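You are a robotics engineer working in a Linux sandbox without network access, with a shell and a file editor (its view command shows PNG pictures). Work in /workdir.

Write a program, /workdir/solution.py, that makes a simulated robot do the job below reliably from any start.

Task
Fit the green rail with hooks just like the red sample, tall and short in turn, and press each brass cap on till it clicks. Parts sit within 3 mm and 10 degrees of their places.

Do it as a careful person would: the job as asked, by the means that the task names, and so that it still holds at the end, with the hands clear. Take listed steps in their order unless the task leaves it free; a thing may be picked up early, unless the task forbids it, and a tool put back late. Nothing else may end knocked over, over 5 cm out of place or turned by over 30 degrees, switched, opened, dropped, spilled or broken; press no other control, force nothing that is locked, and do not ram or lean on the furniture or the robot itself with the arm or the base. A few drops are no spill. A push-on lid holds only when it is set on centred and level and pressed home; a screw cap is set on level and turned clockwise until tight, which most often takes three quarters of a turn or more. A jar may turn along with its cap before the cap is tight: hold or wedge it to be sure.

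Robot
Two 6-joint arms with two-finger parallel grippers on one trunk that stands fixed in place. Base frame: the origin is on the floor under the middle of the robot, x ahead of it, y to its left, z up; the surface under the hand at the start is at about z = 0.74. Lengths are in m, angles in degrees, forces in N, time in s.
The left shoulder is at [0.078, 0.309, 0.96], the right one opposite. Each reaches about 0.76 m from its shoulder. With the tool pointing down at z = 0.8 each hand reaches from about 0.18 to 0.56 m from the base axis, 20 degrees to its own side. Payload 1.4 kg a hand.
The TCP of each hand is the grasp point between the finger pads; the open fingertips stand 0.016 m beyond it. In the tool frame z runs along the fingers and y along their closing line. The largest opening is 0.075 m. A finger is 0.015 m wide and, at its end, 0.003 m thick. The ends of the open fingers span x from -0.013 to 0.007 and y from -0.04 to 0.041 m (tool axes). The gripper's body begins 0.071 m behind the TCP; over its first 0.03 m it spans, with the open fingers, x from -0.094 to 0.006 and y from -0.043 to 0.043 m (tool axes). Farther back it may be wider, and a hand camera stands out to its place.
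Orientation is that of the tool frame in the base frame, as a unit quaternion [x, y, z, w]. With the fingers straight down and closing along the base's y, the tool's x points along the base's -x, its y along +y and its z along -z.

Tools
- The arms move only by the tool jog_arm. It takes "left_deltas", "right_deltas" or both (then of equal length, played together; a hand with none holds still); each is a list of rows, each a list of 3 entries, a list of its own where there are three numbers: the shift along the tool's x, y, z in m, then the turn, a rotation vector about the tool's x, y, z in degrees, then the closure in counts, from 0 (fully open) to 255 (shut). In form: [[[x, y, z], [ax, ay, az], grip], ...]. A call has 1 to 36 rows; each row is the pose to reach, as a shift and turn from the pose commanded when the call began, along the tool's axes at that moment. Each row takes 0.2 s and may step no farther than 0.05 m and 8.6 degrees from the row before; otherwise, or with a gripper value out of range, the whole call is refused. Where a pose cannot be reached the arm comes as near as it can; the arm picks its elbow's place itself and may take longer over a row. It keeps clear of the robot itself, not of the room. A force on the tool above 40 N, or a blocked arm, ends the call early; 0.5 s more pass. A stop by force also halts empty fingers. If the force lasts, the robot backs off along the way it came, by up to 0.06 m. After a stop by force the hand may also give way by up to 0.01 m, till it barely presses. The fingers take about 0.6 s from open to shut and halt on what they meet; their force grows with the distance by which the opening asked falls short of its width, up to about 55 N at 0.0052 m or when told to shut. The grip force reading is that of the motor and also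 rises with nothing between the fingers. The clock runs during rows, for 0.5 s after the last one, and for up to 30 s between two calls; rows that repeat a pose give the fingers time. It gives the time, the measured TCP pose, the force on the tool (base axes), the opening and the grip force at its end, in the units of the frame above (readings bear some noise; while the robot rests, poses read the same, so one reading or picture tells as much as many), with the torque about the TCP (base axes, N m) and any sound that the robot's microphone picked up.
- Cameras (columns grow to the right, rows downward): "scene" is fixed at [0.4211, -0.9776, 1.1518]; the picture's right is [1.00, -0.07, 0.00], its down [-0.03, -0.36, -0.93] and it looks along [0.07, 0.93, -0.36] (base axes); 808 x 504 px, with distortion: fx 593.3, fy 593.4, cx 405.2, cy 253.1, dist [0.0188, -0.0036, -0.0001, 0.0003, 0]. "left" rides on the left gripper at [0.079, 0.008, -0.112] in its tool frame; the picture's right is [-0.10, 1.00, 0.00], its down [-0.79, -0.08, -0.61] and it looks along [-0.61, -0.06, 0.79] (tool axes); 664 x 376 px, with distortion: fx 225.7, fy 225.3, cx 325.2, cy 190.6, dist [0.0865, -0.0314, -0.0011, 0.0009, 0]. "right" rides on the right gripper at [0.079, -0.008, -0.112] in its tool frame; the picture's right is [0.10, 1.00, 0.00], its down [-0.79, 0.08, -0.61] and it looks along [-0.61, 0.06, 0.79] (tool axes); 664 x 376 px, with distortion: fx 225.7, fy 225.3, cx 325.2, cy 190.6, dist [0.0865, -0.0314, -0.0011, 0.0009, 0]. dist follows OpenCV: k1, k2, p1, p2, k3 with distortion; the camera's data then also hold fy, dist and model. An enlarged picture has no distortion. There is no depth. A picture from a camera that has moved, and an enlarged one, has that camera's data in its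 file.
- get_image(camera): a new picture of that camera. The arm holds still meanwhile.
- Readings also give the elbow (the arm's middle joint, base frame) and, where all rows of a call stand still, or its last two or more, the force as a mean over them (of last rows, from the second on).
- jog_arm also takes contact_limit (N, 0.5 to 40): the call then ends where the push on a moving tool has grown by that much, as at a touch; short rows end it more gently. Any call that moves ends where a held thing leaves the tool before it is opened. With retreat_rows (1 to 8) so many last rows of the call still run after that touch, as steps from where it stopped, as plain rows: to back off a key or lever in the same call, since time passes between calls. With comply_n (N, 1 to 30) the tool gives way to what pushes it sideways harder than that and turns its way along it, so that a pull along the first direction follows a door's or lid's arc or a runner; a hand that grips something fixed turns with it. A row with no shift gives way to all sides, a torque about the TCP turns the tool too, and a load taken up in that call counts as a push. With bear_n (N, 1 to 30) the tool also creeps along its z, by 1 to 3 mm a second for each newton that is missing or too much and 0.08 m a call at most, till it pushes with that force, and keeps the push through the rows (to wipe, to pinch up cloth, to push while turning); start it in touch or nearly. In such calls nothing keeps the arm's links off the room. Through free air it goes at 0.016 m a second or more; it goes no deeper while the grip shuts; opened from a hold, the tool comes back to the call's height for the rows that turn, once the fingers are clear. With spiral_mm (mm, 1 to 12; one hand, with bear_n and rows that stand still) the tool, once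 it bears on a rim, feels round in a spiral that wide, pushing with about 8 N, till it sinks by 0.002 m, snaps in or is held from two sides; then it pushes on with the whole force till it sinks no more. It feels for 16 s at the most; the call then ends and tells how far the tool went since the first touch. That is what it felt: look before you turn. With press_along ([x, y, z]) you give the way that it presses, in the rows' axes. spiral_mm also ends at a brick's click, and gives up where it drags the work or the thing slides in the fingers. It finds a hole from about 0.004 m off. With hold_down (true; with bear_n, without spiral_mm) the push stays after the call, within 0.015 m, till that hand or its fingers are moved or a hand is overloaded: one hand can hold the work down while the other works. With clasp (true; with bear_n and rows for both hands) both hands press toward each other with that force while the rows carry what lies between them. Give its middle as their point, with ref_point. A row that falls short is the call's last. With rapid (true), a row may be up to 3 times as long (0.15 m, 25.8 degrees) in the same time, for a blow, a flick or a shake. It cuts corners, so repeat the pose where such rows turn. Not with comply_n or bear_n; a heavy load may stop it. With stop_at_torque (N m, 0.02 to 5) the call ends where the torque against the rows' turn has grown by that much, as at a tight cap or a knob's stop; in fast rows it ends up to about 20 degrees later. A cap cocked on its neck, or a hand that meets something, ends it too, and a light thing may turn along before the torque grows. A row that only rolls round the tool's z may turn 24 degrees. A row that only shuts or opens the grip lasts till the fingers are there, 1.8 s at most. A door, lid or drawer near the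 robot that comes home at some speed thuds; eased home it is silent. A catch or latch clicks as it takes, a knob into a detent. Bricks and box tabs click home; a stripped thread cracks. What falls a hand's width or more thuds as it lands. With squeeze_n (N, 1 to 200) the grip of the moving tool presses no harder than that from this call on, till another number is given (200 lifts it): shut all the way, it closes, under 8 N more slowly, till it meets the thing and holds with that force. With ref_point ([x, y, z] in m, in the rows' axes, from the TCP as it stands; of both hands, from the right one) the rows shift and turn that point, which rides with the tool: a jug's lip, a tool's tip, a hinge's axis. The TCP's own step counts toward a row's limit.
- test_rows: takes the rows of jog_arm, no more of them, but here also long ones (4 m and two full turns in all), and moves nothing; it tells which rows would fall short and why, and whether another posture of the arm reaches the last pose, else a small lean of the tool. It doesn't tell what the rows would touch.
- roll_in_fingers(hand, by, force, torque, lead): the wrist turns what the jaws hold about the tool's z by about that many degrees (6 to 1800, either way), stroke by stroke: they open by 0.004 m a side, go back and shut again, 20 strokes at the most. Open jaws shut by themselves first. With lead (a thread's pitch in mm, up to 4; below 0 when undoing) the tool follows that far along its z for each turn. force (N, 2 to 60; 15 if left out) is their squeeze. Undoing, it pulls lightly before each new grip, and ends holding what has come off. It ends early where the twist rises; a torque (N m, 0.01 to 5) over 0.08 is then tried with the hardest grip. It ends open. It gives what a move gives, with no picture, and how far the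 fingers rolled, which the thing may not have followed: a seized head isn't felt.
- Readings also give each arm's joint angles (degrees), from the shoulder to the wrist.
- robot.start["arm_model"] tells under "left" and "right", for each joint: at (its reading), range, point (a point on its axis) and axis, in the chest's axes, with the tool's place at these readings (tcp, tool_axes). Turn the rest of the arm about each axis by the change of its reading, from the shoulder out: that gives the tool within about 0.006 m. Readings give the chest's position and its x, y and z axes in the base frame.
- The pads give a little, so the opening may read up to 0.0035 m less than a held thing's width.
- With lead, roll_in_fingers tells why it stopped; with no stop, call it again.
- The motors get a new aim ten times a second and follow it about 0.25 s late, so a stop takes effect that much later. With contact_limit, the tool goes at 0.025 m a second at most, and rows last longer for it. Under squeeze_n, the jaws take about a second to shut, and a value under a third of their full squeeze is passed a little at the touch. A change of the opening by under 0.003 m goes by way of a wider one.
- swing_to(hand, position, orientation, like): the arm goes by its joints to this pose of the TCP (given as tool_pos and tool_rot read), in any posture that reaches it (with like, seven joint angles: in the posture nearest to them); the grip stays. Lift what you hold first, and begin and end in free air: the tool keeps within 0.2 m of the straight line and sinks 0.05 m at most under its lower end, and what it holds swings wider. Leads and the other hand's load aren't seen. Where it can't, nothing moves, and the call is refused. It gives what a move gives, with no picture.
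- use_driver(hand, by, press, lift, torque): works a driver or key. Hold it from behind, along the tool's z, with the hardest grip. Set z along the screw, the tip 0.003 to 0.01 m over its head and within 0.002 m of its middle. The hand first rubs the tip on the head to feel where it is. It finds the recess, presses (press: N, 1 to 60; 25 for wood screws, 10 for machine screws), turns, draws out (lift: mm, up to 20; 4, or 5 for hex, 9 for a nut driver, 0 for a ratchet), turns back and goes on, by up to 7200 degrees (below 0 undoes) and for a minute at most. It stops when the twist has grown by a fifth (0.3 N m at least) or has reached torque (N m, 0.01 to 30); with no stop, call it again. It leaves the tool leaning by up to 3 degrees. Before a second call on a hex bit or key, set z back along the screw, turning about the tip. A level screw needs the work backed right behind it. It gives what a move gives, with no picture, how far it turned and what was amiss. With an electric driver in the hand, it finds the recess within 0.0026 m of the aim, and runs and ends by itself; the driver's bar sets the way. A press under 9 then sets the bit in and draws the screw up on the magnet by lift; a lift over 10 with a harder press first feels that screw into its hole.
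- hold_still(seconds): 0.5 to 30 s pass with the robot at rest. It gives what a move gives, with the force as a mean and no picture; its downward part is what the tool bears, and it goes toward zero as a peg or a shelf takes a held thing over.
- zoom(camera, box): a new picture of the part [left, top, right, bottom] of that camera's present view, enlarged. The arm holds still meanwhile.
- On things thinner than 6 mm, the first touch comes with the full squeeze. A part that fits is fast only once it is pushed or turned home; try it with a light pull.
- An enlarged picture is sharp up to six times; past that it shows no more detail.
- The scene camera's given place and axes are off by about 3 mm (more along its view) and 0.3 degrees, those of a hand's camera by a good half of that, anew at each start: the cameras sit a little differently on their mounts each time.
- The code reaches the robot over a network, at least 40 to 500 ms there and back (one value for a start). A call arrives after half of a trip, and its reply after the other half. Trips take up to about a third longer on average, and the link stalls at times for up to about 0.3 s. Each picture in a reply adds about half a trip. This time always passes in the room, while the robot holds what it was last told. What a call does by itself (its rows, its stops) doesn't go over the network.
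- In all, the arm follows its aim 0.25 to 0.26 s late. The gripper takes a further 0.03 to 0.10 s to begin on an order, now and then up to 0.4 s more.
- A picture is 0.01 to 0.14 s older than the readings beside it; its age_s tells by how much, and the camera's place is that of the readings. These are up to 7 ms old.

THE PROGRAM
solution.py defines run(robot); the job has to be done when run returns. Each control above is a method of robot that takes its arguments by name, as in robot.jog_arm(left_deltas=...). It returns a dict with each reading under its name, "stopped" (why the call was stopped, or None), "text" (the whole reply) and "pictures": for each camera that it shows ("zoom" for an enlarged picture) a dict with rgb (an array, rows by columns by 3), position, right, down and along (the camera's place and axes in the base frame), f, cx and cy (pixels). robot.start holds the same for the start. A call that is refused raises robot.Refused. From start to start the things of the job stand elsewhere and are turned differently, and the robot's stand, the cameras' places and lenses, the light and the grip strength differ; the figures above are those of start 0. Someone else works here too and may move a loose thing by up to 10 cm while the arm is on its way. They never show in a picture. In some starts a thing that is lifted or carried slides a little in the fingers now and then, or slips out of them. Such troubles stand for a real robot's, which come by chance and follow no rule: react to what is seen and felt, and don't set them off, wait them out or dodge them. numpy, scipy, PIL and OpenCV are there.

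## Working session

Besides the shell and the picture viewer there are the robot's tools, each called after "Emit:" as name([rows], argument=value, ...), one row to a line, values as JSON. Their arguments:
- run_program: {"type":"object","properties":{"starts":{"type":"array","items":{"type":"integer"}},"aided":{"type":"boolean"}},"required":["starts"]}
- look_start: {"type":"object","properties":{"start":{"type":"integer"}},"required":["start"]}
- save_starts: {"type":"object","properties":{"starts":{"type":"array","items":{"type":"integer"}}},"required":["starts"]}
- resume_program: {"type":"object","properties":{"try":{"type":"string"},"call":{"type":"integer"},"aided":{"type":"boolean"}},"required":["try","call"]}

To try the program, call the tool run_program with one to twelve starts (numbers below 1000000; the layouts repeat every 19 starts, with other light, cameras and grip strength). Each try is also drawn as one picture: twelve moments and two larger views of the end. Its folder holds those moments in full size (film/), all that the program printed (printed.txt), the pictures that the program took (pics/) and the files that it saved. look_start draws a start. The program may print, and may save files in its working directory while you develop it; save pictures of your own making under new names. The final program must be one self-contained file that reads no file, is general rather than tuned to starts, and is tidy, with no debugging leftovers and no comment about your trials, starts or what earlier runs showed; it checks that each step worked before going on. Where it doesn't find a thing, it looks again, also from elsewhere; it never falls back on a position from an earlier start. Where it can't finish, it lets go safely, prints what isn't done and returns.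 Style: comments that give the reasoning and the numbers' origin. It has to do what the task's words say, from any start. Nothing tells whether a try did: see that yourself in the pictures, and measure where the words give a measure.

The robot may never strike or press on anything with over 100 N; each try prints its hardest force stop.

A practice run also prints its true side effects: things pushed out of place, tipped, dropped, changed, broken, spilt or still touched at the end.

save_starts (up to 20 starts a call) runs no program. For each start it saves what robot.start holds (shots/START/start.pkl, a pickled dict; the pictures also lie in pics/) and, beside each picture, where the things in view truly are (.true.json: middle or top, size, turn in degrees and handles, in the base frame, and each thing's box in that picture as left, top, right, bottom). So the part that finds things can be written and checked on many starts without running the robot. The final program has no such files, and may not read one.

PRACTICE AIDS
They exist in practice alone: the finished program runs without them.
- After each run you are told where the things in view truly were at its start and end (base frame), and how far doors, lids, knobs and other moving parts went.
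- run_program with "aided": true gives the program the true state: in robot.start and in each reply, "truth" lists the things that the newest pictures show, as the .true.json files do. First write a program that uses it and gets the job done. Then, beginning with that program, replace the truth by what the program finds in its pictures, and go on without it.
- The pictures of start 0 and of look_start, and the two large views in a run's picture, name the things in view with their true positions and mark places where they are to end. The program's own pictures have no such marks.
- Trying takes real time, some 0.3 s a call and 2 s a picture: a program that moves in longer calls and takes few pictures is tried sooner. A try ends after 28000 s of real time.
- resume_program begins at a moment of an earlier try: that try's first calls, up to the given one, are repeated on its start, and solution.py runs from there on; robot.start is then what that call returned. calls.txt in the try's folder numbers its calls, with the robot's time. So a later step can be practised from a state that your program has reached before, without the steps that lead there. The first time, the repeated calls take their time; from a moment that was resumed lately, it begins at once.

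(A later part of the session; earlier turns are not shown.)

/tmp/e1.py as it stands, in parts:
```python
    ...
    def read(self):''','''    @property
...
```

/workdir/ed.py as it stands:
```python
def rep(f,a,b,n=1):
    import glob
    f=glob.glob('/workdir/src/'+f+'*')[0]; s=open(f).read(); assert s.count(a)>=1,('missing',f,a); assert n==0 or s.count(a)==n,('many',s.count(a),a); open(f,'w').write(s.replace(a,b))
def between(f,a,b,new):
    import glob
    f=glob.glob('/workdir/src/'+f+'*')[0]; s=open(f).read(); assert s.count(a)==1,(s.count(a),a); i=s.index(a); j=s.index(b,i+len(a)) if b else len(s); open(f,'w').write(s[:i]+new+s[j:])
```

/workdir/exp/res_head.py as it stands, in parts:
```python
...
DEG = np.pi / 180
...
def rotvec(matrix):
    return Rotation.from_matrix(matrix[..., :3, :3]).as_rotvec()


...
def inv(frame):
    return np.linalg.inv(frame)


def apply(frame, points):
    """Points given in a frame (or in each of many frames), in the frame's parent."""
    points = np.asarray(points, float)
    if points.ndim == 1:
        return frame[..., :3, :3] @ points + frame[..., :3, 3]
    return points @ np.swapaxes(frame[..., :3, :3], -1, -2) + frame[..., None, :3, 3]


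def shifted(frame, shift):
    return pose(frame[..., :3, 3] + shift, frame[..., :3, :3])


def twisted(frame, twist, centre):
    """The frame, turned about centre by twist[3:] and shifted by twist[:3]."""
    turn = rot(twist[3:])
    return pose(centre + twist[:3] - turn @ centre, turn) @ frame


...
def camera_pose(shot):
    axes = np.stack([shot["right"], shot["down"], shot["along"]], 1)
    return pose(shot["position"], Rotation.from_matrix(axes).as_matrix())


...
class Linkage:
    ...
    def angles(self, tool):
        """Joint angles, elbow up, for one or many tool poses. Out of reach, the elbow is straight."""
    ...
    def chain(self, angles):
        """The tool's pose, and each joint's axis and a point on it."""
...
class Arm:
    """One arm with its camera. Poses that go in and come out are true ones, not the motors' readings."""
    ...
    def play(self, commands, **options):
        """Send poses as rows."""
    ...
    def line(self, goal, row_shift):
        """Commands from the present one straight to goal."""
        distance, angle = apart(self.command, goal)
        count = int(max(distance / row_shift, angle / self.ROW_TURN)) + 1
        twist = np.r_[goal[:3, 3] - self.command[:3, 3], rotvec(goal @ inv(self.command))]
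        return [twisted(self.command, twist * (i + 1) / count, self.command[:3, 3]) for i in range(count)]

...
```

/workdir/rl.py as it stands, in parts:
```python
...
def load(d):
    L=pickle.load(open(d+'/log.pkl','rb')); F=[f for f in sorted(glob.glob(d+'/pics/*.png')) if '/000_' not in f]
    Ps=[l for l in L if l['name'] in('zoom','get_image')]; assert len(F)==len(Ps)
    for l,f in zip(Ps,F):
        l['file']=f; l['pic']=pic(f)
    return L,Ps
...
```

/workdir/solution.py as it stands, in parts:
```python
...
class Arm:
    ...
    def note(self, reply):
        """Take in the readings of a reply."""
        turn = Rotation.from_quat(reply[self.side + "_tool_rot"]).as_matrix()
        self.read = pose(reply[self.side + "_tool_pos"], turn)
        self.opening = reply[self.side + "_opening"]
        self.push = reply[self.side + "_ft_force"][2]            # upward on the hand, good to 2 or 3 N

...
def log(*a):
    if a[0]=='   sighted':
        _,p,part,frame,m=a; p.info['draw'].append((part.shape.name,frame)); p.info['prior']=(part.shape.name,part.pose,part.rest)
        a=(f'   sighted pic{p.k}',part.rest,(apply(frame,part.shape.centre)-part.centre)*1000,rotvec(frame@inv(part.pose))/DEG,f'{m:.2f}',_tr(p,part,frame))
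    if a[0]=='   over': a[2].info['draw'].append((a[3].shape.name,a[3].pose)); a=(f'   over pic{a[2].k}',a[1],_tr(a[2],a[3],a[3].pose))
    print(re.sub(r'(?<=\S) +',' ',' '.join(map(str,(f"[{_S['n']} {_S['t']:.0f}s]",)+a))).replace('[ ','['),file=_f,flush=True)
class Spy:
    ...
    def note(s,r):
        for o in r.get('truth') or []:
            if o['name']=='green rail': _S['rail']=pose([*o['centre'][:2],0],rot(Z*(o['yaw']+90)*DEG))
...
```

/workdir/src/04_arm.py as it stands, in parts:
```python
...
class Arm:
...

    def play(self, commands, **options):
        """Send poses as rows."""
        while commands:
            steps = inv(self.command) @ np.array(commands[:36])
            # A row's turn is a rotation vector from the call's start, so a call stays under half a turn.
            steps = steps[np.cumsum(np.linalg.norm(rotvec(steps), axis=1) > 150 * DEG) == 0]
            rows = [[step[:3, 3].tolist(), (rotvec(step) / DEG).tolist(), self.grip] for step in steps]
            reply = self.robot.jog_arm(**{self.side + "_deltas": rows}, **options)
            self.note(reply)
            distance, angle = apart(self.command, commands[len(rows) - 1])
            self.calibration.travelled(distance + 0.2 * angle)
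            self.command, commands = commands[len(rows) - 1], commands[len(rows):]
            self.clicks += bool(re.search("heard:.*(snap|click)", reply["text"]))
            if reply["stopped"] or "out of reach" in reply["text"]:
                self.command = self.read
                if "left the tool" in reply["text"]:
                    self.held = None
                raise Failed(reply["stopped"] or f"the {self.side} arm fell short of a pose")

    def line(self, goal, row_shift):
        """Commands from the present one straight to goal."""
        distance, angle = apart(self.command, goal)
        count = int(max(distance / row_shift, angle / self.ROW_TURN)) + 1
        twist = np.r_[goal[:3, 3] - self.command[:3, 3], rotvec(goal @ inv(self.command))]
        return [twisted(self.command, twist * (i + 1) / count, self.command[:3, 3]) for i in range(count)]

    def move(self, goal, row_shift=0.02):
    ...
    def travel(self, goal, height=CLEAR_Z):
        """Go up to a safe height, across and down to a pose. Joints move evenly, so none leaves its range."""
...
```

View /workdir/pics/m.png

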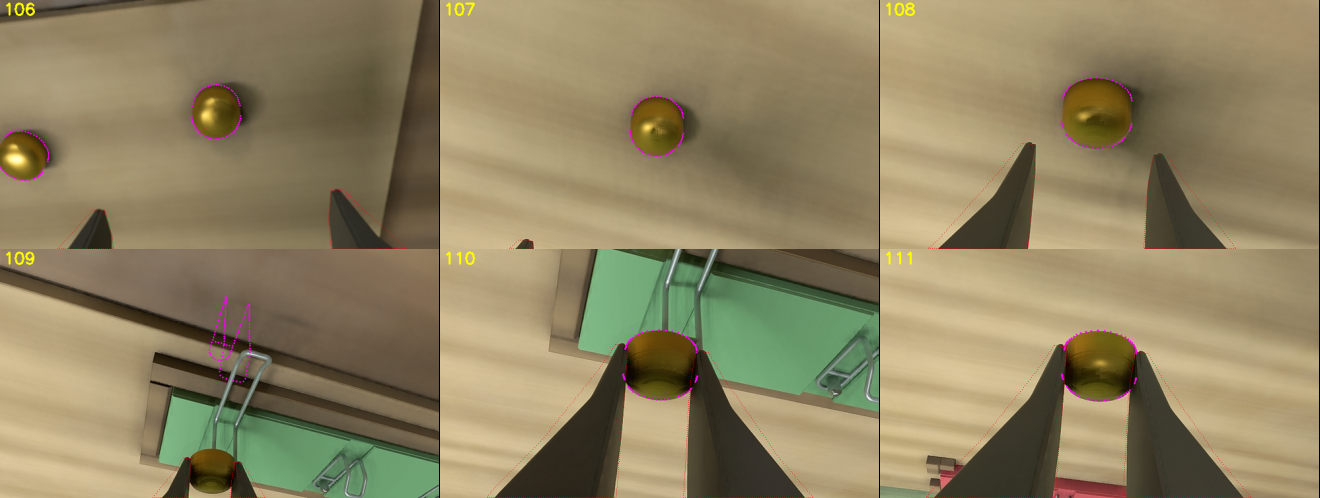

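```bash
cd /workdir && cat exp/res_head.py; cat > exp/res35.py <<'EOF'

def run(robot):
    np.set_printoptions(linewidth=200,suppress=True,precision=0)
    a=Arm(robot,'right'); a.grip=255; L=a.linkage
    class R:
        def jog_arm(s,**k): s.last=robot.jog_arm(**k); return s.last
    a.robot=R()
    ref=[None]
    def meas(tag):
        r=robot.zoom(camera='right',box=[300,150,380,200]); read=camera_pose(r['pictures']['zoom'])@inv(a.given_mount)
        tip=apply(read,Z*0.012); o=min([o for o in r['truth'] if 'cap' in o['name']],key=lambda o:np.linalg.norm(o['centre']-tip))
        print(tag,'t',r.get('time_s'),'q',L.angles(read)/DEG,'J',np.array(a.robot.last['right_joint angles'])[[1,3,4]],'err',(o['centre']-tip)*1000,'tilt',o['tilt'])
    a.play([a.command]); meas('start')
    q0=L.angles(a.read); s0=a.command
    a.play(a.line(shifted(s0,Z*0.075),0.012)); meas('risen'); a.play([a.command]*5); meas('risen')
    a.play([a.command]*10); meas('risen')
    near=shifted(s0,[-0.11,-0.02,0.13])
    a.play(a.line(near,0.035))
    for i in range(4): meas('near'); a.play([a.command])
    for e in (70,55,45,40,35,31,28):
        q=q0.copy(); q[2]=e*DEG; q[1]=(70-e/2)*DEG; q[3]=q0[1:4].sum()-q[1]-q[2]
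        a.play(a.line(L.chain(q)[0],0.035)); meas(f'e{e}'); a.play([a.command]*12); meas('   ')
        a.play(a.line(near,0.035)); meas('  near'); a.play([a.command]*12)
EOF
cat src/0*.py exp/res35.py | sed 's/^ *log(.*//' > solution.py
```

```text
"""Fit the green rail with five wire hooks, tall and short in turn, and click a brass cap onto each stud.

The joint readings are off by a centimetre and some degrees, while a stud must be met within 2 mm.
So each arm is first calibrated by looking at the rail from several sides. The loose parts are then
found by fitting their shapes to enlarged pictures from the hand cameras. A part that cannot go to
its stud in one move (it lies on its side, is upside down, points the wrong way, or only the other
arm reaches the stud) is set down on a free spot in a better pose and taken again.

Lengths are in metres unless multiplied by MM, and poses are 4 x 4 matrices. Sizes of the work were
measured in enlarged pictures; those of the hand come from the robot's description and from pictures.
"""
import re
from contextlib import suppress
from functools import cached_property, lru_cache
from itertools import product

import cv2
import numpy as np
from scipy.ndimage import uniform_filter1d
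from scipy.optimize import linear_sum_assignment
from scipy.spatial.distance import cdist
from scipy.spatial.transform import Rotation

MM = 0.001
DEG = np.pi / 180
X, Y, Z = np.eye(3)

# Heights. The calibration ties them to the rail as it is seen, so the table may be a little off.
TABLE_Z = 0.740
BOARD_Z = TABLE_Z + 12 * MM
FRAME_Z = BOARD_Z + 8 * MM         # the wooden frame that holds the rail
GROOVE_Z = BOARD_Z + 12 * MM       # where a hook's foot lies
RAIL_Z = GROOVE_Z + 1.5 * MM
STUD_Z = GROOVE_Z + 9 * MM
CLEAR_Z = GROOVE_Z + 70 * MM       # all that travels stays above this, 19 mm over a tall hook on the rail

# Plan sizes in the rail's frame: origin at its middle, y along it, x toward the side with the studs.
RAIL_HALF = np.array([28.7, 200.7]) * MM
FRAME_HALF = RAIL_HALF + 13 * MM
BOARD_X, BOARD_HALF_Y = (-52 * MM, 488 * MM), 440 * MM
SAMPLE_X = 370 * MM                # beyond this stands the red sample, whose parts are left alone
STUDS = np.array([[14 * MM, 84 * MM * i, STUD_Z] for i in range(-2, 3)])
STAND_X, STAND_Z = 0.19, 0.90      # front and top of the robot's own stand (base frame)

MAX_OPENING = 75 * MM
TIP_Z = 16 * MM                    # the fingertips, beyond the TCP


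class Failed(Exception):
    """A step did not work; the text says which."""


# ---------------------------------------------------------------- geometry

def unit(v):
    return v / np.maximum(np.linalg.norm(v, axis=-1, keepdims=True), 1e-12)


def dot(a, b):
    return np.sum(a * b, axis=-1)


def rot(vector):
    """Rotation matrices from rotation vectors (radians)."""
    vector = np.array(vector, float)
    return Rotation.from_rotvec(vector.reshape(-1, 3)).as_matrix().reshape(vector.shape + (3,))


def rotvec(matrix):
    return Rotation.from_matrix(matrix[..., :3, :3]).as_rotvec()


def pose(place=(0, 0, 0), turn=np.eye(3)):
    place = np.asarray(place, float)
    out = np.zeros(np.broadcast_shapes(place.shape[:-1], turn.shape[:-2]) + (4, 4))
    out[..., :3, :3], out[..., :3, 3], out[..., 3, 3] = turn, place, 1
    return out


def inv(frame):
    return np.linalg.inv(frame)


def apply(frame, points):
    """Points given in a frame (or in each of many frames), in the frame's parent."""
    points = np.asarray(points, float)
    if points.ndim == 1:
        return frame[..., :3, :3] @ points + frame[..., :3, 3]
    return points @ np.swapaxes(frame[..., :3, :3], -1, -2) + frame[..., None, :3, 3]


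def shifted(frame, shift):
    return pose(frame[..., :3, 3] + shift, frame[..., :3, :3])


def twisted(frame, twist, centre):
    """The frame, turned about centre by twist[3:] and shifted by twist[:3]."""
    turn = rot(twist[3:])
    return pose(centre + twist[:3] - turn @ centre, turn) @ frame


def apart(a, b):
    """Distance and angle between two poses."""
    return np.linalg.norm(a[:3, 3] - b[:3, 3]), np.linalg.norm(rotvec(inv(a) @ b))


def pointing_down(heading, lean=0.0, side=0.0):
    """A tool orientation whose camera looks toward heading, the fingers leaning that way by lean."""
    return rot(Z * heading) @ rot(-Y * lean) @ rot(X * side) @ np.diag([-1.0, 1, -1])


def along_line(corners, spacing):
    """Evenly spaced points on a polyline, and its direction at each."""
    corners = np.asarray(corners, float)
    length = np.r_[0, np.cumsum(np.linalg.norm(np.diff(corners, axis=0), axis=1))]
    ends = np.linspace(0, length[-1], int(round(length[-1] / spacing)) + 1)
    ends = np.stack([np.interp(ends, length, column) for column in corners.T], 1)
    return (ends[1:] + ends[:-1]) / 2, unit(np.diff(ends, axis=0))


def ground(rail, points, margin=0.0):
    """Height of the fixed things under the points, each thing taken as wider by margin."""
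    x, y = np.moveaxis((points[..., :2] - rail[:2, 3]) @ rail[:2, :2], -1, 0)
    on_board = (x > BOARD_X[0] - margin) & (x < BOARD_X[1] + margin) & (abs(y) < BOARD_HALF_Y + margin)
    height = np.where(on_board, BOARD_Z, TABLE_Z)
    for half, top in ((FRAME_HALF, FRAME_Z), (RAIL_HALF, RAIL_Z)):
        height = np.where((abs(x) < half[0] + margin) & (abs(y) < half[1] + margin), top, height)
    return np.where(points[..., 0] < STAND_X + margin, STAND_Z, height)


# ---------------------------------------------------------------- the hand's shape

# A finger is a flat-faced wedge. Per row: tool z, its back and front edge in tool x, its thickness.
FINGER = np.array([[16, -6, 5, 3], [14, -9, 6.5, 3.5], [0, -22, 6.5, 7], [-29, -48, 6.5, 16],
                   [-43, -68, 6.5, 22], [-50, -94, 6.5, 24], [-68, -94, 6.5, 26]]) * MM
# The rest of the hand as boxes: pose in the tool frame, and half sizes.
HAND_BOXES = [(pose(np.array(middle) * MM, rot(-Y * tilt * DEG)), np.array(half) * MM) for middle, half, tilt in (
    ((-44, 0, -83), (50, 43, 12), 0),        # slide
    ((-52, 0, -148), (38, 32, 53), 0),       # motors
    ((29, 0, -121), (43, 13, 6), 0),         # the camera's stalk
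    ((83, 0, -117), (11, 20, 11), 38))]      # camera
CORNERS = np.array(list(product((-1, 1), repeat=3)))


def finger_outline(heights):
    """Back edge, front edge and thickness of a finger at heights along the tool's z."""
    return [np.interp(-heights, -FINGER[:, 0], column) for column in FINGER.T[1:]]


def finger_sections(opening, side, heights):
    """The four corners of a finger's cross-section at each of the heights (tool frame)."""
    back, front, thick = finger_outline(heights)
    inner = np.full(len(heights), opening / 2)
    corners = ((back, inner), (front, inner), (front, inner + thick), (back, inner + thick))
    return np.stack([np.stack([x, side * y, heights], 1) for x, y in corners], 1)


def within_fingers(points):
    """How deep points (tool frame) lie inside the fingers' outline, as seen along the closing line."""
    back, front, _ = finger_outline(points[..., 2])
    # The back edge runs at 42 degrees, whose cosine is 0.75.
    return np.minimum.reduce([0.75 * (points[..., 0] - back), front - points[..., 0], TIP_Z - points[..., 2],
                              points[..., 2] - FINGER[-1, 0]])


def hand_distance(points, opening):
    """Distance of points (tool frame) from the hand; 0 inside it."""
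    beside = abs(points[..., 1]) - opening / 2
    beside = np.maximum(-beside, beside - finger_outline(points[..., 2])[2])
    distance = np.hypot(np.maximum(-within_fingers(points), 0), np.maximum(beside, 0))
    for frame, half in HAND_BOXES:
        outside = np.maximum(abs((points - frame[:3, 3]) @ frame[:3, :3]) - half, 0)
        distance = np.minimum(distance, np.linalg.norm(outside, axis=-1))
    return distance


def hand_corners(opening, heights=FINGER[:, 0]):
    """The points of the hand that can meet the ground first."""
    fingers = [finger_sections(opening, side, heights).reshape(-1, 3) for side in (-1, 1)]
    return np.vstack(fingers + [apply(frame, CORNERS * half) for frame, half in HAND_BOXES])


# ---------------------------------------------------------------- pictures

RAIL_COLOUR = (0.38, -0.35)        # log(G/R) and log(B/G) of the rail's paint under an average cast


def white_balance(rgb):
    """Channel gains that undo a camera's colour cast, taking the rail's green as the reference."""
    pixels = rgb.reshape(-1, 3).astype(np.float32) + 1
    pixels = pixels[(pixels[:, 1] > 1.28 * pixels[:, 0]) & (pixels[:, 1] > 60)]
    if len(pixels) < 300:
        return np.ones(3, np.float32)
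    red, green, blue = np.log(pixels[pixels[:, 1] >= np.median(pixels[:, 1])]).T
    return np.exp([np.median(green - red) - RAIL_COLOUR[0], 0,
                   RAIL_COLOUR[1] - np.median(blue - green)]).astype(np.float32)


def camera_pose(shot):
    axes = np.stack([shot["right"], shot["down"], shot["along"]], 1)
    return pose(shot["position"], Rotation.from_matrix(axes).as_matrix())


def zoom_box(shot, direction, times):
    """The box of a camera's full view that enlarges it so many times around a direction (camera axes)."""
    size = np.array(shot["rgb"].shape[1::-1])
    middle = direction[:2] / max(direction[2], 1e-3) * shot["f"] + [shot["cx"], shot["cy"]]
    half = size / 2 / times
    middle = np.clip(middle, half, size - half)
    return [int(round(v)) for v in np.r_[middle - half, middle + half]]


class Picture:
    """An enlarged (hence undistorted) picture. Its maps are colour ratios, which shade leaves alone."""

    def __init__(self, shot, camera, gains, distance):
        self.camera, self.f, self.middle = camera, shot["f"], np.array([shot["cx"], shot["cy"]])
        self.scale = self.f / distance                       # pixels per metre where it was aimed
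        # The added 4 keeps the grain of near-black pixels out of the ratios.
        self.rgb = cv2.GaussianBlur(shot["rgb"].astype(np.float32) * gains, (0, 0), 0.7) + 4
        self.size = np.array(self.rgb.shape[1::-1])
        self.clear = np.ones(self.rgb.shape[:2], np.float32)  # 0 where the hand hides the view

    def hide_hand(self, tool, opening):
        for side in (-1, 1):
            rings = self.project(apply(tool, finger_sections(opening, side, FINGER[:, 0])))[0]
            for piece in np.concatenate([rings[:-1], rings[1:]], 1):
                cv2.fillConvexPoly(self.clear, cv2.convexHull(np.round(piece).astype(np.int32)), 0)
        body = np.array(list(product((-94, 7), (-50, 50), (-58, -130)))) * MM
        body = np.round(self.project(apply(tool, body))[0]).astype(np.int32)
        cv2.fillConvexPoly(self.clear, cv2.convexHull(body), 0)

    @cached_property
    def green(self):
        """About 0.38 on the rail and -0.2 on wood."""
        return np.log(self.rgb[..., 1] / self.rgb[..., 0])

    @cached_property
    def yellow(self):
        """About 0 on steel, 0.35 on wood and on the rail, 0.6 to 2 on brass."""
        return np.log(self.rgb[..., 1] / self.rgb[..., 2])

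    @cached_property
    def light(self):
        return np.log(self.rgb.mean(2))

    @cached_property
    def colour(self):
        """How far a pixel is from the bluish grey of steel."""
        return np.minimum(np.hypot(self.green - 0.05, self.yellow + 0.05), 0.6)

    def around(self, layer):
        """A map's median over the centimetre around each pixel."""
        width = int(np.clip(6 * MM * self.scale, 5, 40)) * 2 + 1
        low, step = layer.min(), (np.ptp(layer) + 1e-3) / 255
        return cv2.medianBlur(np.round((layer - low) / step).astype(np.uint8), width) * step + low

    @cached_property
    def wire(self):
        """How much greyer a pixel is than its surroundings. Upright wire mirrors the wood's colour
        but not its brightness, so a difference in that counts too."""
        shade = self.around(self.light) - self.light
        return self.around(self.colour) - self.colour + 0.2 * np.minimum(np.maximum(shade, -0.5 * shade), 0.4)

    @cached_property
    def steel(self):
        """0 to 1; near-black pixels have no colour to go by."""
        bright = np.clip((self.rgb[..., 2] - 22) / 14, 0, 1)
        return np.clip((self.wire - 0.045) / 0.09, 0, 1) * bright * self.clear

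    @cached_property
    def brass(self):
        """0 to 1. Deep shade on wood is yellowish too, so dark pixels need a higher ratio."""
        ratio = np.log((np.minimum(self.rgb[..., 0], self.rgb[..., 1] * 1.35) + 5) / (self.rgb[..., 2] + 5))
        return np.clip((ratio - 0.62) / 0.4, 0, 1)

    def project(self, points):
        """Pixels of the points, and pixels per metre at each."""
        local = (points - self.camera[:3, 3]) @ self.camera[:3, :3]
        scale = self.f / np.maximum(local[..., 2], 0.01)
        return local[..., :2] * scale[..., None] + self.middle, scale

    def at_height(self, pixels, height):
        """Where the pixels' lines of sight reach a height."""
        flat = (np.asarray(pixels) - self.middle) / self.f
        ray = np.concatenate([flat, np.ones_like(flat[..., :1])], -1) @ self.camera[:3, :3].T
        length = (height - self.camera[2, 3]) / np.minimum(ray[..., 2], -1e-3)
        return self.camera[:3, 3] + ray * length[..., None]

    def sample(self, layer, pixels):
        """A map's values at pixels of any array shape; 0 outside the picture."""
        flat = np.clip(pixels, -9, 9999).reshape(-1, 2).astype(np.float32)
        padded = np.r_[flat, np.zeros((1024 - len(flat) % 1024, 2), np.float32)].reshape(-1, 1024, 2)
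        return cv2.remap(layer, padded, None, cv2.INTER_LINEAR).ravel()[:len(flat)].reshape(pixels.shape[:-1])

    def shows(self, points):
        return self.sample(self.clear, self.project(points)[0]) > 0.99

    def normals(self, points, directions):
        """Unit normals in the picture of lines that run through the points in the directions."""
        run = unit(self.project(points + directions * MM)[0] - self.project(points)[0])
        return np.stack([run[..., 1], -run[..., 0]], -1)

    def profiles(self, layer, points, normals, offsets):
        pixels, scale = self.project(points)
        return self.sample(layer, pixels[:, None] + (normals * scale[:, None])[:, None] * offsets[:, None])

    def slopes(self, points, normals, centre):
        """How far each point seems to move along its normal for a twist about centre."""
        flat = (self.project(points)[0] - self.middle) / self.f
        push = np.c_[normals, -dot(normals, flat)] @ self.camera[:3, :3].T
        return np.c_[push, np.cross(points - centre, push)]


def best_offsets(response, offsets, reach):
    """Per profile, the offset and height of its peak; near peaks are preferred to far ones."""
    inside = abs(offsets) <= reach
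    index = np.argmax(np.where(inside, response * (1 - 0.35 * (offsets / reach) ** 2), -9), 1)
    before, peak, after = (response[np.arange(len(index)), index + k] for k in (-1, 0, 1))
    between = np.clip((after - before) / np.maximum(2 * (2 * peak - before - after), 1e-6), -0.5, 0.5)
    return offsets[index] + between * (offsets[1] - offsets[0]), peak


def find_edges(picture, layer, points, normals, reach):
    """Where, along each outward normal, a 0-to-1 map falls; and by how much."""
< truncated lines 326-911 >
...pixel, level):
    """Poses with the given turns that touch a level surface and have their middle at a pixel."""
    lowest = ((shape.points - shape.centre) @ np.swapaxes(turns, -1, -2))[..., 2].min(-1) - shape.radius
    return pose(picture.at_height(pixel, level - lowest) - turns @ shape.centre, turns)


def levels_at(picture, rail, pixel):
    """The surfaces that a thing at a pixel may stand on: more than one near the board's edge."""
    near = picture.at_height(pixel, BOARD_Z + 5 * MM) + np.array([0 * X, X, -X, Y, -Y]) * 0.02
    return [level for level in np.unique(ground(rail, near)) if level not in (FRAME_Z, STAND_Z)] or [TABLE_Z]


def hook_guesses(picture, rail, steel, box, leaning):
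    """The likeliest few poses of a hook within a box of the steel map, by trying them all coarsely."""
    pixel = box[:2] + box[2:] / 2
    scale = picture.project(picture.at_height(pixel, BOARD_Z + 0.01))[1]
    wide = cv2.GaussianBlur(np.sqrt(steel), (0, 0), 1.3 * MM * scale)
    span = np.maximum(box[2:] / 2 - 18 * MM * scale, 0) + 12 * MM * scale
    shifts = np.array(list(product(*(np.arange(-s, s, max(2 * MM * scale, s / (7 if leaning else 12))) for s in span))))
    pixel = np.average(np.argwhere(steel)[:, ::-1], axis=0, weights=steel[steel > 0])
    levels, guesses, random = levels_at(picture, rail, pixel), [], np.random.default_rng(0)

    def scores(shape, turns, shifts):
        """For each turn (last axis) and shift: how much more wire lies on steel than off it."""
        pixels = picture.project(apply(set_on(picture, shape, turns, pixel, levels[0]), shape.points[::3]))[0]
        spots = (pixels[..., 0] + 1j * pixels[..., 1]).astype(np.complex64)
        # Points that fall together in the picture share one vote.
        votes = 1 / (abs(spots[:, None] - spots[:, :, None]) < 2.4 * MM * scale).sum(2)
        return np.array([dot(picture.sample(wide, pixels + shift[..., None, :]) - 0.22, votes) for shift in shifts])

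    for shape in (TALL, SHORT):
        if leaning:
            groups = {"leaning": Rotation.random(2000, random_state=0).as_matrix()}
        else:
            groups = {name: rot(np.outer(np.arange(0, 360, 8) * DEG, Z)) @ turn for name, turn in RESTS[shape].items()}
        for rest, turns in groups.items():
            table = scores(shape, turns, shifts)
            best = np.argsort(-table.max(0))[:120 if leaning else 1]
            turns, places, values = turns[best], shifts[table.argmax(0)[best]], table.max(0)[best]
            # So few turns in space lie some 15 degrees apart, so each of the best climbs on by small trials.
            for size in np.geomspace(1, 0.2, 150 if leaning else 0):
                new_turns = rot(random.normal(0, 10 * DEG * size, (len(best), 3))) @ turns
                new_places = places + random.normal(0, 2.5 * MM * scale * size, places.shape)
                new_values = scores(shape, new_turns, [new_places])[0]
                up = new_values > values
                turns[up], places[up], values[up] = new_turns[up], new_places[up], new_values[up]
            guesses += [(values[i], shape, rest, turns[i], pixel + places[i]) for i in np.argsort(-values)[:8]]
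    guesses.sort(key=lambda guess: -guess[0])
    return [(shape, rest, set_on(picture, shape, turn, at, level))
            for _, shape, rest, turn, at in guesses[:12 if leaning else 4] for level in levels]


def cap_guesses(picture, rail, pixel, leaning):
    headings = rot(np.outer(np.arange(0, 360, 60) * DEG, Z))
    if leaning:
        turns = [("leaning", heading @ rot(Y * tilt * DEG)) for heading in headings for tilt in (40, 140)]
    else:
        turns = [(rest, RESTS[CAP][rest]) for rest in ("upright", "dome")]
        turns += [("rim", heading @ RESTS[CAP]["rim"]) for heading in headings]
    return [(CAP, rest, set_on(picture, CAP, turn, pixel, level))
            for rest, turn in turns for level in levels_at(picture, rail, pixel)]


def hole_evidence(picture, frame):
    """-0.5 to 0.5: whether a cap's hole shows its sharp rim where this pose has it; 0 if it faces away."""
    if unit(frame[:3, 3] - picture.camera[:3, 3]) @ frame[:3, 2] < 0.3:
        return 0.0
    points = apply(frame, CAP.circle * (CAP.hole_radius - 0.5 * MM))
    normals = picture.normals(points, np.cross(Z, CAP.circle) @ frame[:3, :3].T)
    count = int(0.9 * MM * picture.scale) + 2
    light = picture.profiles(picture.light, points, normals, np.arange(-count, count + 1) / picture.scale)
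    sharpness = np.median(abs(np.diff(light, 2, axis=1)).max(1))
    return np.clip((sharpness - 0.03) / 0.05, 0, 1) - 0.5


def evidence(picture, shape, frame, free):
    """How well a pose explains a picture, about 1 at best. free: the pixels that no other part takes."""
    if shape is CAP:
        return shape.match(picture, frame) + 0.4 * hole_evidence(picture, frame)
    scale = picture.project(apply(frame, shape.centre))[1]
    steel = picture.steel[shape.cover(picture, frame, 0.0) & free & (picture.clear > 0)]
    # A short hook shows about 280 square millimetres of wire.
    return (np.sqrt(steel) - 0.4).sum() / scale ** 2 / (0.6 * 280 * MM ** 2)


def best_fit(guesses, pictures, free, rail, others):
    """Fit the guesses to the newest picture (the first); earlier ones help to choose among the best."""
    fits = []
    for shape, rest, frame in guesses:
        frame = refine(shape, pictures[0], frame, LEANING if rest == "leaning" else RESTING, (5, 4, 3, 2, 1.5, 1, 1))
        part = Part(shape, frame, rest, pictures)
        # Parts neither float nor sink, most stand upright, and none leans on nothing.
        doubt = max(abs(part.gap(rail)) - 4 * MM, 0) / (40 * MM) + {"upright": 0, "leaning": 0.07, "rim": 0.1}.get(rest, 0.03)
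        doubt += 0.25 * (rest == "leaning" and not part.has_prop(rail, others))
        fits.append([evidence(pictures[0], shape, frame, free), doubt, part])
    fits = sorted(fits, key=lambda fit: fit[1] - fit[0])[:6]
    for fit in fits:
        part = fit[2]
        # Its size in one picture gives the distance less well than the ground on which it lies.
        sight = part.centre - pictures[0].camera[:3, 3]
        part.match = part.shape.match(pictures[0], part.pose)
        part.pose = shifted(part.pose, -sight * np.clip(part.gap(rail), -8 * MM, 8 * MM) / sight[2])
        earlier = [evidence(old, part.shape, refine(part.shape, old, part.pose, SEEN_BEFORE), True) for old in pictures[1:]]
        fit[0] = np.average([fit[0]] + earlier, weights=[picture.project(part.centre)[1] ** 2 for picture in pictures])
    score, doubt, part = max(fits, key=lambda fit: fit[0] - fit[1])
    return score - doubt, part


class Table:
    """What is known of the parts: those still loose, and those on the rail."""

    def __init__(self, rail):
        self.rail, self.loose, self.fitted = rail, [], []
        self.mishaps = []                    # the hand's pose wherever a step went wrong

    def obstacles(self, but=None):
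        return [part for part in self.loose + self.fitted if part is not but]

    def in_play(self, place):
        """Whether a loose part may be there: on the table, and not at the sample."""
        return place[0] > STAND_X and abs(place[1]) < 0.85 and apply(inv(self.rail), place)[0] < SAMPLE_X

    def observe(self, picture):
        """Bring the list of loose parts up to date for all that a picture shows well."""
        free = np.ones(picture.clear.shape, bool)
        for part in self.fitted:
            if picture.shows(part.points).any():
                free &= ~part.shape.cover(picture, part.pose, 2.5 * MM)
        studs = np.ones(free.shape, np.uint8)
        for pixel, scale in zip(*picture.project(apply(self.rail, STUDS - Z * 2 * MM))):
            cv2.circle(studs, (int(pixel[0]), int(pixel[1])), int(5 * MM * scale), 0, -1)
        found = self.find_caps(picture, free)
        found += self.find_hooks(picture, free & (studs > 0))
        for old in list(self.loose):
            again = any((new.shape is CAP) == (old.shape is CAP) and np.linalg.norm(new.centre - old.centre) < 0.015
                        for new in found)
            if again or (self.well_seen(picture, old.points, 0.97) and not self.trace_of(picture, old)):
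                self.loose.remove(old)
        self.loose += found

    @staticmethod
    def well_seen(picture, points, share):
        """In view, from no flatter than 17 degrees, and with the wire over two pixels wide."""
        sight = points.mean(0) - picture.camera[:3, 3]
        sharp = picture.f / np.linalg.norm(sight) > 0.9 / MM
        return sharp and unit(sight)[2] < -0.3 and picture.shows(points).mean() >= share

    @staticmethod
    def trace_of(picture, part):
        """Whether its metal, or brass that hides it, is still where it was."""
        layer = picture.brass if part.shape is CAP else np.maximum(picture.steel, picture.brass)
        return layer[part.shape.cover(picture, part.pose, MM)].mean() > (0.45 if part.shape is CAP else 0.3)

    def identify(self, picture, free, place, is_cap, guesses):
        """The part that best explains a patch. guesses(leaning) gives the poses to start from."""
        known = [part for part in self.loose if (part.shape is CAP) == is_cap
                 and np.linalg.norm(np.cross(part.centre - place, unit(place - picture.camera[:3, 3]))) < 0.02]
        known.sort(key=lambda part: np.linalg.norm(part.centre - place))
        starts = [(part.shape, part.rest, part.pose) for part in known] + guesses(False)
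        others = self.obstacles(known[0] if known else None)
        # If it has moved, the earlier pictures mislead: then the new one must do alone.
        for earlier in [part.pictures[:2] for part in known[:1] if part.pictures] + [[]]:
            score, part = best_fit(starts, [picture] + earlier, free, self.rail, others)
            if part.match < 0.9 or part.rest != "upright" or part.has_prop(self.rail, others):
                other = best_fit(guesses(True), [picture] + earlier, free, self.rail, others)
                part = other[1] if other[0] > score else part
            if part.match > part.shape.least_match:
                return part
        return None

    def find_caps(self, picture, free):
        mask = ((picture.brass > 0.45) & free & (picture.clear > 0)).astype(np.uint8)
        cv2.drawContours(mask, cv2.findContours(mask, cv2.RETR_EXTERNAL, cv2.CHAIN_APPROX_NONE)[0], -1, 1, -1)
        found = []
        for _ in range(12):
            depth = cv2.distanceTransform(np.pad(mask, 1), cv2.DIST_L2, 5)[1:-1, 1:-1]
            _, radius, _, pixel = cv2.minMaxLoc(depth)
            if radius < 4:
                break
            place = picture.at_height(pixel, BOARD_Z + 4 * MM)
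            cv2.circle(mask, pixel, int(radius * 1.2), 0, -1)
            # The thickest place of a cap's patch is 7 to 11 mm from its edge, less if a highlight cuts in.
            if radius < 4.5 * MM * picture.project(place)[1] or not self.in_play(place):
                continue
            if not self.well_seen(picture, place + CAP.points - CAP.centre, 0.8):
                continue
            part = self.identify(picture, free, place, True, lambda leaning: cap_guesses(picture, self.rail, pixel, leaning))
            if part and all(np.linalg.norm(part.centre - other.centre) > 12 * MM for other in found):
                found.append(part)
                cover = CAP.cover(picture, part.pose, 0.7 * MM)
                mask[cover], free[cover] = 0, False
        return found

    def find_hooks(self, picture, free):
        found, left = [], free.copy()
        gap = np.ones((int(5 * MM * picture.scale) + 1,) * 2, np.uint8)     # joins a hook's pieces
        for _ in range(10):
            steel = picture.steel * left
            strong = cv2.medianBlur(((steel > 0.6) & (picture.colour < 0.3)).astype(np.uint8), 3)
            count, labels, boxes, middles = cv2.connectedComponentsWithStats(cv2.dilate(strong, gap))
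            places = picture.at_height(np.nan_to_num(middles), BOARD_Z + 6 * MM)
            areas = np.bincount(labels[strong > 0], minlength=count) / picture.project(places)[1] ** 2
            areas *= [self.in_play(place) and self.well_seen(picture, place[None], 0.0) for place in places]
            best = areas.argmax()
            if areas[best] < 50 * MM ** 2:
                break
            patch = cv2.dilate((labels == best).astype(np.uint8), gap, iterations=14) * steel
            part = self.identify(picture, free, places[best], False,
                                 lambda leaning: hook_guesses(picture, self.rail, patch, boxes[best, :4], leaning))
            cover = part.shape.cover(picture, part.pose, 1.2 * MM) if part else None
            if part and self.well_seen(picture, part.points, 0.8) and evidence(picture, part.shape, part.pose, free) > 0.3:
                found.append(part)
                free, left = free & ~cover, left & ~cover
            else:
                left &= labels != best
        return found



false=False; S0={"chest position": [-0.0, 0.0, 0.96], "arm_model": {"left": {"at": [43.24, 15.51, 0.0, 85.07, 79.81, 90.17, 43.12], "range": [[-148.0, 173.0], [-88.0, 118.0], [0.0, 0.0], [2.0, 175.0], [-88.0, 88.0], [2.0, 178.0], [-118.0, 118.0]], "point": [[0.06, 0.3, -0.0409], [0.0746, 0.2863, 0.0], [0.0746, 0.2863, 0.0], [0.126, 0.2379, 0.2544], [0.3094, 0.0654, 0.2684], [0.3379, 0.0387, 0.1941], [0.309, 0.066, 0.1591]], "axis": [[0.0, 0.0, -1.0], [0.6851, 0.7285, 0.0], [0.0, 0.0, 0.0], [0.6851, 0.7285, 0.0], [0.6851, 0.7285, 0.0], [0.7285, -0.6851, -0.0067], [0.0028, -0.0068, 1.0]], "slides": [false, false, false, false, false, false, false], "tcp": [0.2646, 0.067, 0.0282], "tool_axes": [[-1.0, 0.0021, 0.0028], [0.0021, 1.0, 0.0068],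 [-0.0028, 0.0068, -1.0]]}, "right": {"at": [28.99, 12.64, 0.0, 83.2, 84.11, 89.81, 28.83], "range": [[-148.0, 173.0], [-88.0, 118.0], [0.0, 0.0], [2.0, 175.0], [-88.0, 88.0], [2.0, 178.0], [-118.0, 118.0]], "point": [[0.06, -0.3, -0.0409], [0.0775, -0.2903, 0.0], [0.0775, -0.2903, 0.0], [0.128, -0.2623, 0.2576], [0.3465, -0.1412, 0.2924], [0.3812, -0.122, 0.2184], [0.3466, -0.1411, 0.1831]], "axis": [[0.0, 0.0, 1.0], [-0.4847, 0.8747, 0.0], [0.0, 0.0, 0.0], [-0.4847, 0.8747, 0.0], [-0.4847, 0.8747, 0.0], [-0.8747, -0.4847, -0.0009], [-0.0008, 0.0033, -1.0]], "slides": [false, false, false, false, false, false, false], "tcp": [0.3025, -0.1408, 0.0521], "tool_axes": [[-1.0, -0.0028, 0.0008], [-0.0028, 1.0, 0.0033], [-0.0008, 0.0033, -1.0]]}}}
def log(*a): pass
np.set_printoptions(suppress=True,precision=0,linewidth=200)
def mk(robot,side):
    a=Arm.__new__(Arm); a.robot,a.side,a.reply=robot,side,robot.start; a.sign=1; a.linkage=Linkage(S0,side); a.calibration=Calibration(a.linkage); a.command,a.grip=a.read,255; a.held=None; a.clicks=0; return a
def cap(r): 
    c=[o['centre'] for o in r.get('truth') or [] if 'cap' in o['name'] and o['centre'][2]>.785]; return np.array(c[0] if c else [np.nan]*3)
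```

Emit:
resume_program(try="016_start35", call=508, aided=true)

```text
start 35: the program crashed; ended at 742 s after 0 calls; force stops 0; side effects: hr cap4 is still touched; picture: runs/017_start35/film.png
truly, at the start (base frame, m): tall wire hook middle [0.523, 0.158, 0.777], turned 174.0 degrees; short wire hook middle [0.486, -0.353, 0.766], turned 130.0 degrees; tall wire hook middle [0.541, -0.04, 0.777], turned 34.0 degrees; short wire hook middle [0.628, 0.164, 0.766], turned 44.0 degrees; tall wire hook middle [0.571, 0.083, 0.777], turned -16.0 degrees; brass dome cap middle [0.459, 0.205, 0.759], turned -83.0 degrees; brass dome cap middle [0.376, 0.242, 0.747], turned -85.0 degrees; brass dome cap middle [0.378, 0.166, 0.747], turned -53.0 degrees; brass dome cap middle [0.372, -0.298, 0.747], turned -13.0 degrees; brass dome cap middle [0.572, -0.193, 0.759], turned -57.0 degrees; green rail middle [0.453, -0.05, 0.763], turned -90.0 degrees
truly, at the end (base frame, m): tall wire hook middle [0.456, 0.117, 0.789], turned -91.0 degrees; short wire hook middle [0.455, -0.135, 0.778], turned -92.0 degrees; tall wire hook middle [0.456, -0.218, 0.789], turned -91.0 degrees; short wire hook middle [0.456, 0.034, 0.778], turned -90.0 degrees; tall wire hook middle [0.454, -0.051, 0.789], turned -90.0 degrees; brass dome cap middle [0.459, 0.205, 0.759], turned -83.0 degrees; brass dome cap middle [0.376, 0.242, 0.747], turned -85.0 degrees; brass dome cap middle [0.378, 0.166, 0.747], turned -53.0 degrees; brass dome cap middle [0.446, 0.302, 0.759], turned 14.0 degrees; brass dome cap middle [0.572, -0.194, 0.759], turned -58.0 degrees; hook rail job board middle [0.671, -0.05, 0.786], turned -90.0 degrees; green rail middle [0.453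, -0.05, 0.763], turned -90.0 degrees; red sample rail middle [0.881, -0.05, 0.783], turned -90.0 degrees
Traceback (most recent call last):
  File "solution.py", line 1886, in run
    a=Arm(robot,'right'); a.grip=255; L=a.linkage
  File "solution.py", line 682, in __init__
    self.lens = robot.start["pictures"][side]
                ~~~~~~~~~~~~~~~~~~~~~~~^^^^^^
KeyError: 'right'
```

```bash
cd /workdir && cat > mkres.py <<'EOF'
# python3 mkres.py START exp/file.py : solution.py = src + S0 (start readings w/o pictures) + file
import sys,pickle,glob,re,numpy as np
d=pickle.load(open(f'/workdir/shots/{sys.argv[1]}/start.pkl','rb'))
f=lambda v:v.tolist() if isinstance(v,np.ndarray) else v
S={k:f(v) for k,v in d.items() if k not in('pictures','text','truth')}
S['pictures']={s:{k:f(v) for k,v in d['pictures'][s].items() if k!='rgb'} for s in('left','right')}
src=''.join(open(p).read() for p in sorted(glob.glob('/workdir/src/0*.py')))
open('/workdir/solution.py','w').write(src+f"\nS0={S!r}\ndef log(*a): pass\nfor _p in S0['pictures'].values(): _p['rgb']=np.zeros((376,664,3),np.uint8)\n"+'''
class R0:
    def __init__(s,r): s.r=r; s.start=S0; s.last=r.start; s.zoom=r.zoom
    def jog_arm(s,**k): s.last=s.r.jog_arm(**k); return s.last
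def mk(robot,side):
    a=Arm(R0(robot),side); a.note(robot.start); a.command=a.read; a.grip=255; return a
np.set_printoptions(linewidth=200,suppress=True,precision=0)
'''+open(sys.argv[2]).read())
EOF
python3 - <<'EOF'
s=open('/workdir/exp/res35.py').read()
i=s.index("    np.set_print"); j=s.index("    ref=")
open('/workdir/exp/res35.py','w').write(s[:i]+"    a=mk(robot,'right'); L=a.linkage\n"+s[j:])
EOF
python3 mkres.py 35 exp/res35.py
```

```text
(no output)
```

Emit:
resume_program(try="016_start35", call=508, aided=true)

```text
start 35: the program ran to its end; ended at 813 s after 66 calls; force stops 0; side effects: hr cap4 is still touched; picture: runs/018_start35/film.png
truly, at the start (base frame, m): tall wire hook middle [0.523, 0.158, 0.777], turned 174.0 degrees; short wire hook middle [0.486, -0.353, 0.766], turned 130.0 degrees; tall wire hook middle [0.541, -0.04, 0.777], turned 34.0 degrees; short wire hook middle [0.628, 0.164, 0.766], turned 44.0 degrees; tall wire hook middle [0.571, 0.083, 0.777], turned -16.0 degrees; brass dome cap middle [0.459, 0.205, 0.759], turned -83.0 degrees; brass dome cap middle [0.376, 0.242, 0.747], turned -85.0 degrees; brass dome cap middle [0.378, 0.166, 0.747], turned -53.0 degrees; brass dome cap middle [0.372, -0.298, 0.747], turned -13.0 degrees; brass dome cap middle [0.572, -0.193, 0.759], turned -57.0 degrees; green rail middle [0.453, -0.05, 0.763], turned -90.0 degrees
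truly, at the end (base frame, m): tall wire hook middle [0.456, 0.117, 0.789], turned -91.0 degrees; short wire hook middle [0.455, -0.135, 0.778], turned -92.0 degrees; tall wire hook middle [0.456, -0.218, 0.789], turned -91.0 degrees; short wire hook middle [0.456, 0.034, 0.778], turned -90.0 degrees; tall wire hook middle [0.454, -0.051, 0.789], turned -90.0 degrees; brass dome cap middle [0.459, 0.205, 0.759], turned -83.0 degrees; brass dome cap middle [0.376, 0.242, 0.747], turned -85.0 degrees; brass dome cap middle [0.378, 0.166, 0.747], turned -53.0 degrees; brass dome cap middle [0.446, 0.302, 0.759], turned 14.0 degrees; brass dome cap middle [0.468, -0.211, 0.891], turned -58.0 degrees; green rail middle [0.453, -0.05, 0.763], turned -90.0 degrees; hook rail job board middle [0.671, -0.05, 0.786], turned -90.0 degrees
start t None q [12. 65. 42. 58. -1. -0.] J [65. 55. 44.] err [-5.  5. 10.] tilt 0
risen t None q [12. 60. 34. 71. -1. -0.] J [60. 47. 57.] err [-7.  2.  8.] tilt 0
risen t None q [12. 60. 34. 71. -1. -0.] J [60. 47. 57.] err [-7.  2.  8.] tilt 0
risen t None q [12. 60. 34. 71. -1. -0.] J [60. 47. 57.] err [-7.  2.  9.] tilt 0
near t None q [12. 28. 77. 58. -1. -0.] J [28. 91. 44.] err [-32.  -1. -21.] tilt 4
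near t None q [12. 28. 77. 59. -1. -0.] J [28. 91. 45.] err [-8.  4.  3.] tilt 1
near t None q [12. 28. 77. 59. -1. -0.] J [28. 91. 45.] err [ 1.  6. 10.] tilt 1
near t None q [12. 28. 77. 59. -1. -0.] J [28. 91. 45.] err [ 1.  6. 10.] tilt 1
e70 t None q [12. 34. 72. 58. -1. -0.] J [34. 85. 45.] err [-1.  7. 10.] tilt 1
    t None q [12. 34. 71. 58. -1. -0.] J [34. 85. 45.] err [-1.  7. 10.] tilt 1
  near t None q [12. 28. 76. 59. -1. -0.] J [28. 90. 46.] err [ 1.  6. 10.] tilt 1
e55 t None q [12. 42. 56. 66. -1. -0.] J [42. 70. 52.] err [-1.  7. 10.] tilt 1
    t None q [12. 42. 56. 66. -1. -0.] J [42. 70. 52.] err [-1.  7. 10.] tilt 1
  near t None q [12. 27. 77. 60. -1. -0.] J [27. 91. 46.] err [-0.  6. 10.] tilt 1
e45 t None q [12. 47. 45. 72. -1. -0.] J [47. 59. 58.] err [ 5.  8. 18.] tilt 2
    t None q [12. 47. 46. 72. -1. -0.] J [47. 59. 58.] err [-3.  6. 10.] tilt 1
  near t None q [12. 28. 77. 60. -1. -0.] J [28. 90. 46.] err [-6.  5.  4.] tilt 1
e40 t None q [12. 49. 41. 74. -1. -0.] J [49. 55. 60.] err [10.  9. 24.] tilt 3
    t None q [12. 49. 42. 73. -1. -0.] J [49. 56. 60.] err [-3.  6.  9.] tilt 1
  near t None q [12. 28. 76. 59. -1. -0.] J [28. 90. 45.] err [-14.   2.  -3.] tilt 2
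e35 t None q [12. 53. 36. 77. -2. -0.] J [53. 49. 63.] err [15.  9. 34.] tilt 3
    t None q [12. 53. 36. 76. -1. -0.] J [53. 49. 63.] err [-5.  5.  8.] tilt 1
  near t None q [12. 28. 76. 59. -1. -0.] J [28. 90. 45.] err [-25.   1. -15.] tilt 4
e31 t None q [12. 54. 32. 79. -2. -0.] J [54. 46. 65.] err [17.  9. 37.] tilt 3
    t None q [12. 54. 32. 78. -2. -0.] J [54. 46. 65.] err [-6.  4.  6.] tilt 1
  near t None q [12. 28. 76. 59. -1. -0.] J [28. 90. 45.] err [-34.  -1. -25.] tilt 4
e28 t None q [12. 57. 27. 82. -1. -0.] J [57. 40. 68.] err [20. 11. 39.] tilt 3
    t None q [12. 57. 27. 81. -2. -0.] J [57. 41. 67.] err [-9.  5.  6.] tilt 1
  near t None q [12. 27. 76. 59. -1. -0.] J [27. 90. 45.] err [-46.  -4. -30.] tilt 4
```

```bash
cd /workdir && cat > /tmp/e3.py <<'EOF'
from ed import *
rep('01','''def pointing_down(heading''','''def steps_between(start, goal, count):
    """So many even steps straight from one pose to another."""
    twist = np.r_[goal[:3, 3] - start[:3, 3], rotvec(goal @ inv(start))]
    return [twisted(start, twist * (i + 1) / count, start[:3, 3]) for i in range(count)]


def pointing_down(heading''')
rep('04','''        count = int(max(distance / row_shift, angle / self.ROW_TURN)) + 1
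        twist = np.r_[goal[:3, 3] - self.command[:3, 3], rotvec(goal @ inv(self.command))]
        return [twisted(self.command, twist * (i + 1) / count, self.command[:3, 3]) for i in range(count)]
''','''        return steps_between(self.command, goal, int(max(distance / row_shift, angle / self.ROW_TURN)) + 1)
''')
rep('04','''    def play(self, commands, **options):
        """Send poses as rows."""
''','''    def paced(self, commands):
        """More rows wherever the elbow moves while it is fairly straight. If its cotangent changes by over
        0.1 a row, the hand can swing centimetres off its readings, and takes a second or two to come back."""
        poses = [self.command] + commands
        elbows = np.maximum(self.linkage.angles(np.array(poses))[:, 2], self.linkage.low[2])
        counts = (abs(np.diff(1 / np.tan(elbows))) / 0.07).astype(int) + 1
        return [step for piece in zip(poses, commands, counts) for step in steps_between(*piece)]

    def play(self, commands, **options):
        """Send poses as rows."""
        commands = self.paced(commands)
''')
EOF
PYTHONPATH=. python3 /tmp/e3.py; cat > exp/res35.py <<'EOF'

def run(robot):
    a=mk(robot,'right'); L=a.linkage
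    def meas():
        r=robot.zoom(camera='right',box=[300,150,380,200]); read=camera_pose(r['pictures']['zoom'])@inv(a.given_mount)
        tip=apply(read,Z*0.012); o=min([o for o in r['truth'] if 'cap' in o['name']],key=lambda o:np.linalg.norm(o['centre']-tip))
        return (o['centre']-tip)*1000
    def both(tag):
        e=meas(); a.play([a.command]*12); f=meas(); print(tag,L.angles(a.read)/DEG,e-f)
    s0=a.command; q0=L.angles(s0)
    a.play(a.line(shifted(s0,Z*0.075),0.012))
    near=shifted(s0,[-0.11,-0.02,0.13])
    a.play(a.line(near,0.035)); both('near')
    for e in (28,20):
        q=q0.copy(); q[2]=e*DEG; q[1]=(70-e/2)*DEG; q[3]=q0[1:4].sum()-q[1]-q[2]
        a.play(a.line(L.chain(q)[0],0.035)); both('far')
        a.play(a.line(near,0.035)); both('near')
    for q in ([12,0,120,45,0,0],[12,28,77,60,0,0],[12,28,77,60,65,0],[12,28,77,60,-65,0],[12,28,77,60,0,0],[12,50,90,-60,65,90],[12,50,90,-60,0,90],[-40,28,77,60,0,-90],[12,28,77,85,0,0],[12,28,77,10,0,0],[12,10,135,10,0,0],[12,28,77,60,0,0]):
        a.travel(L.chain(np.array(q)*DEG)[0],0.88); both('q')
EOF
python3 mkres.py 35 exp/res35.py
```

```text
(no output)
```

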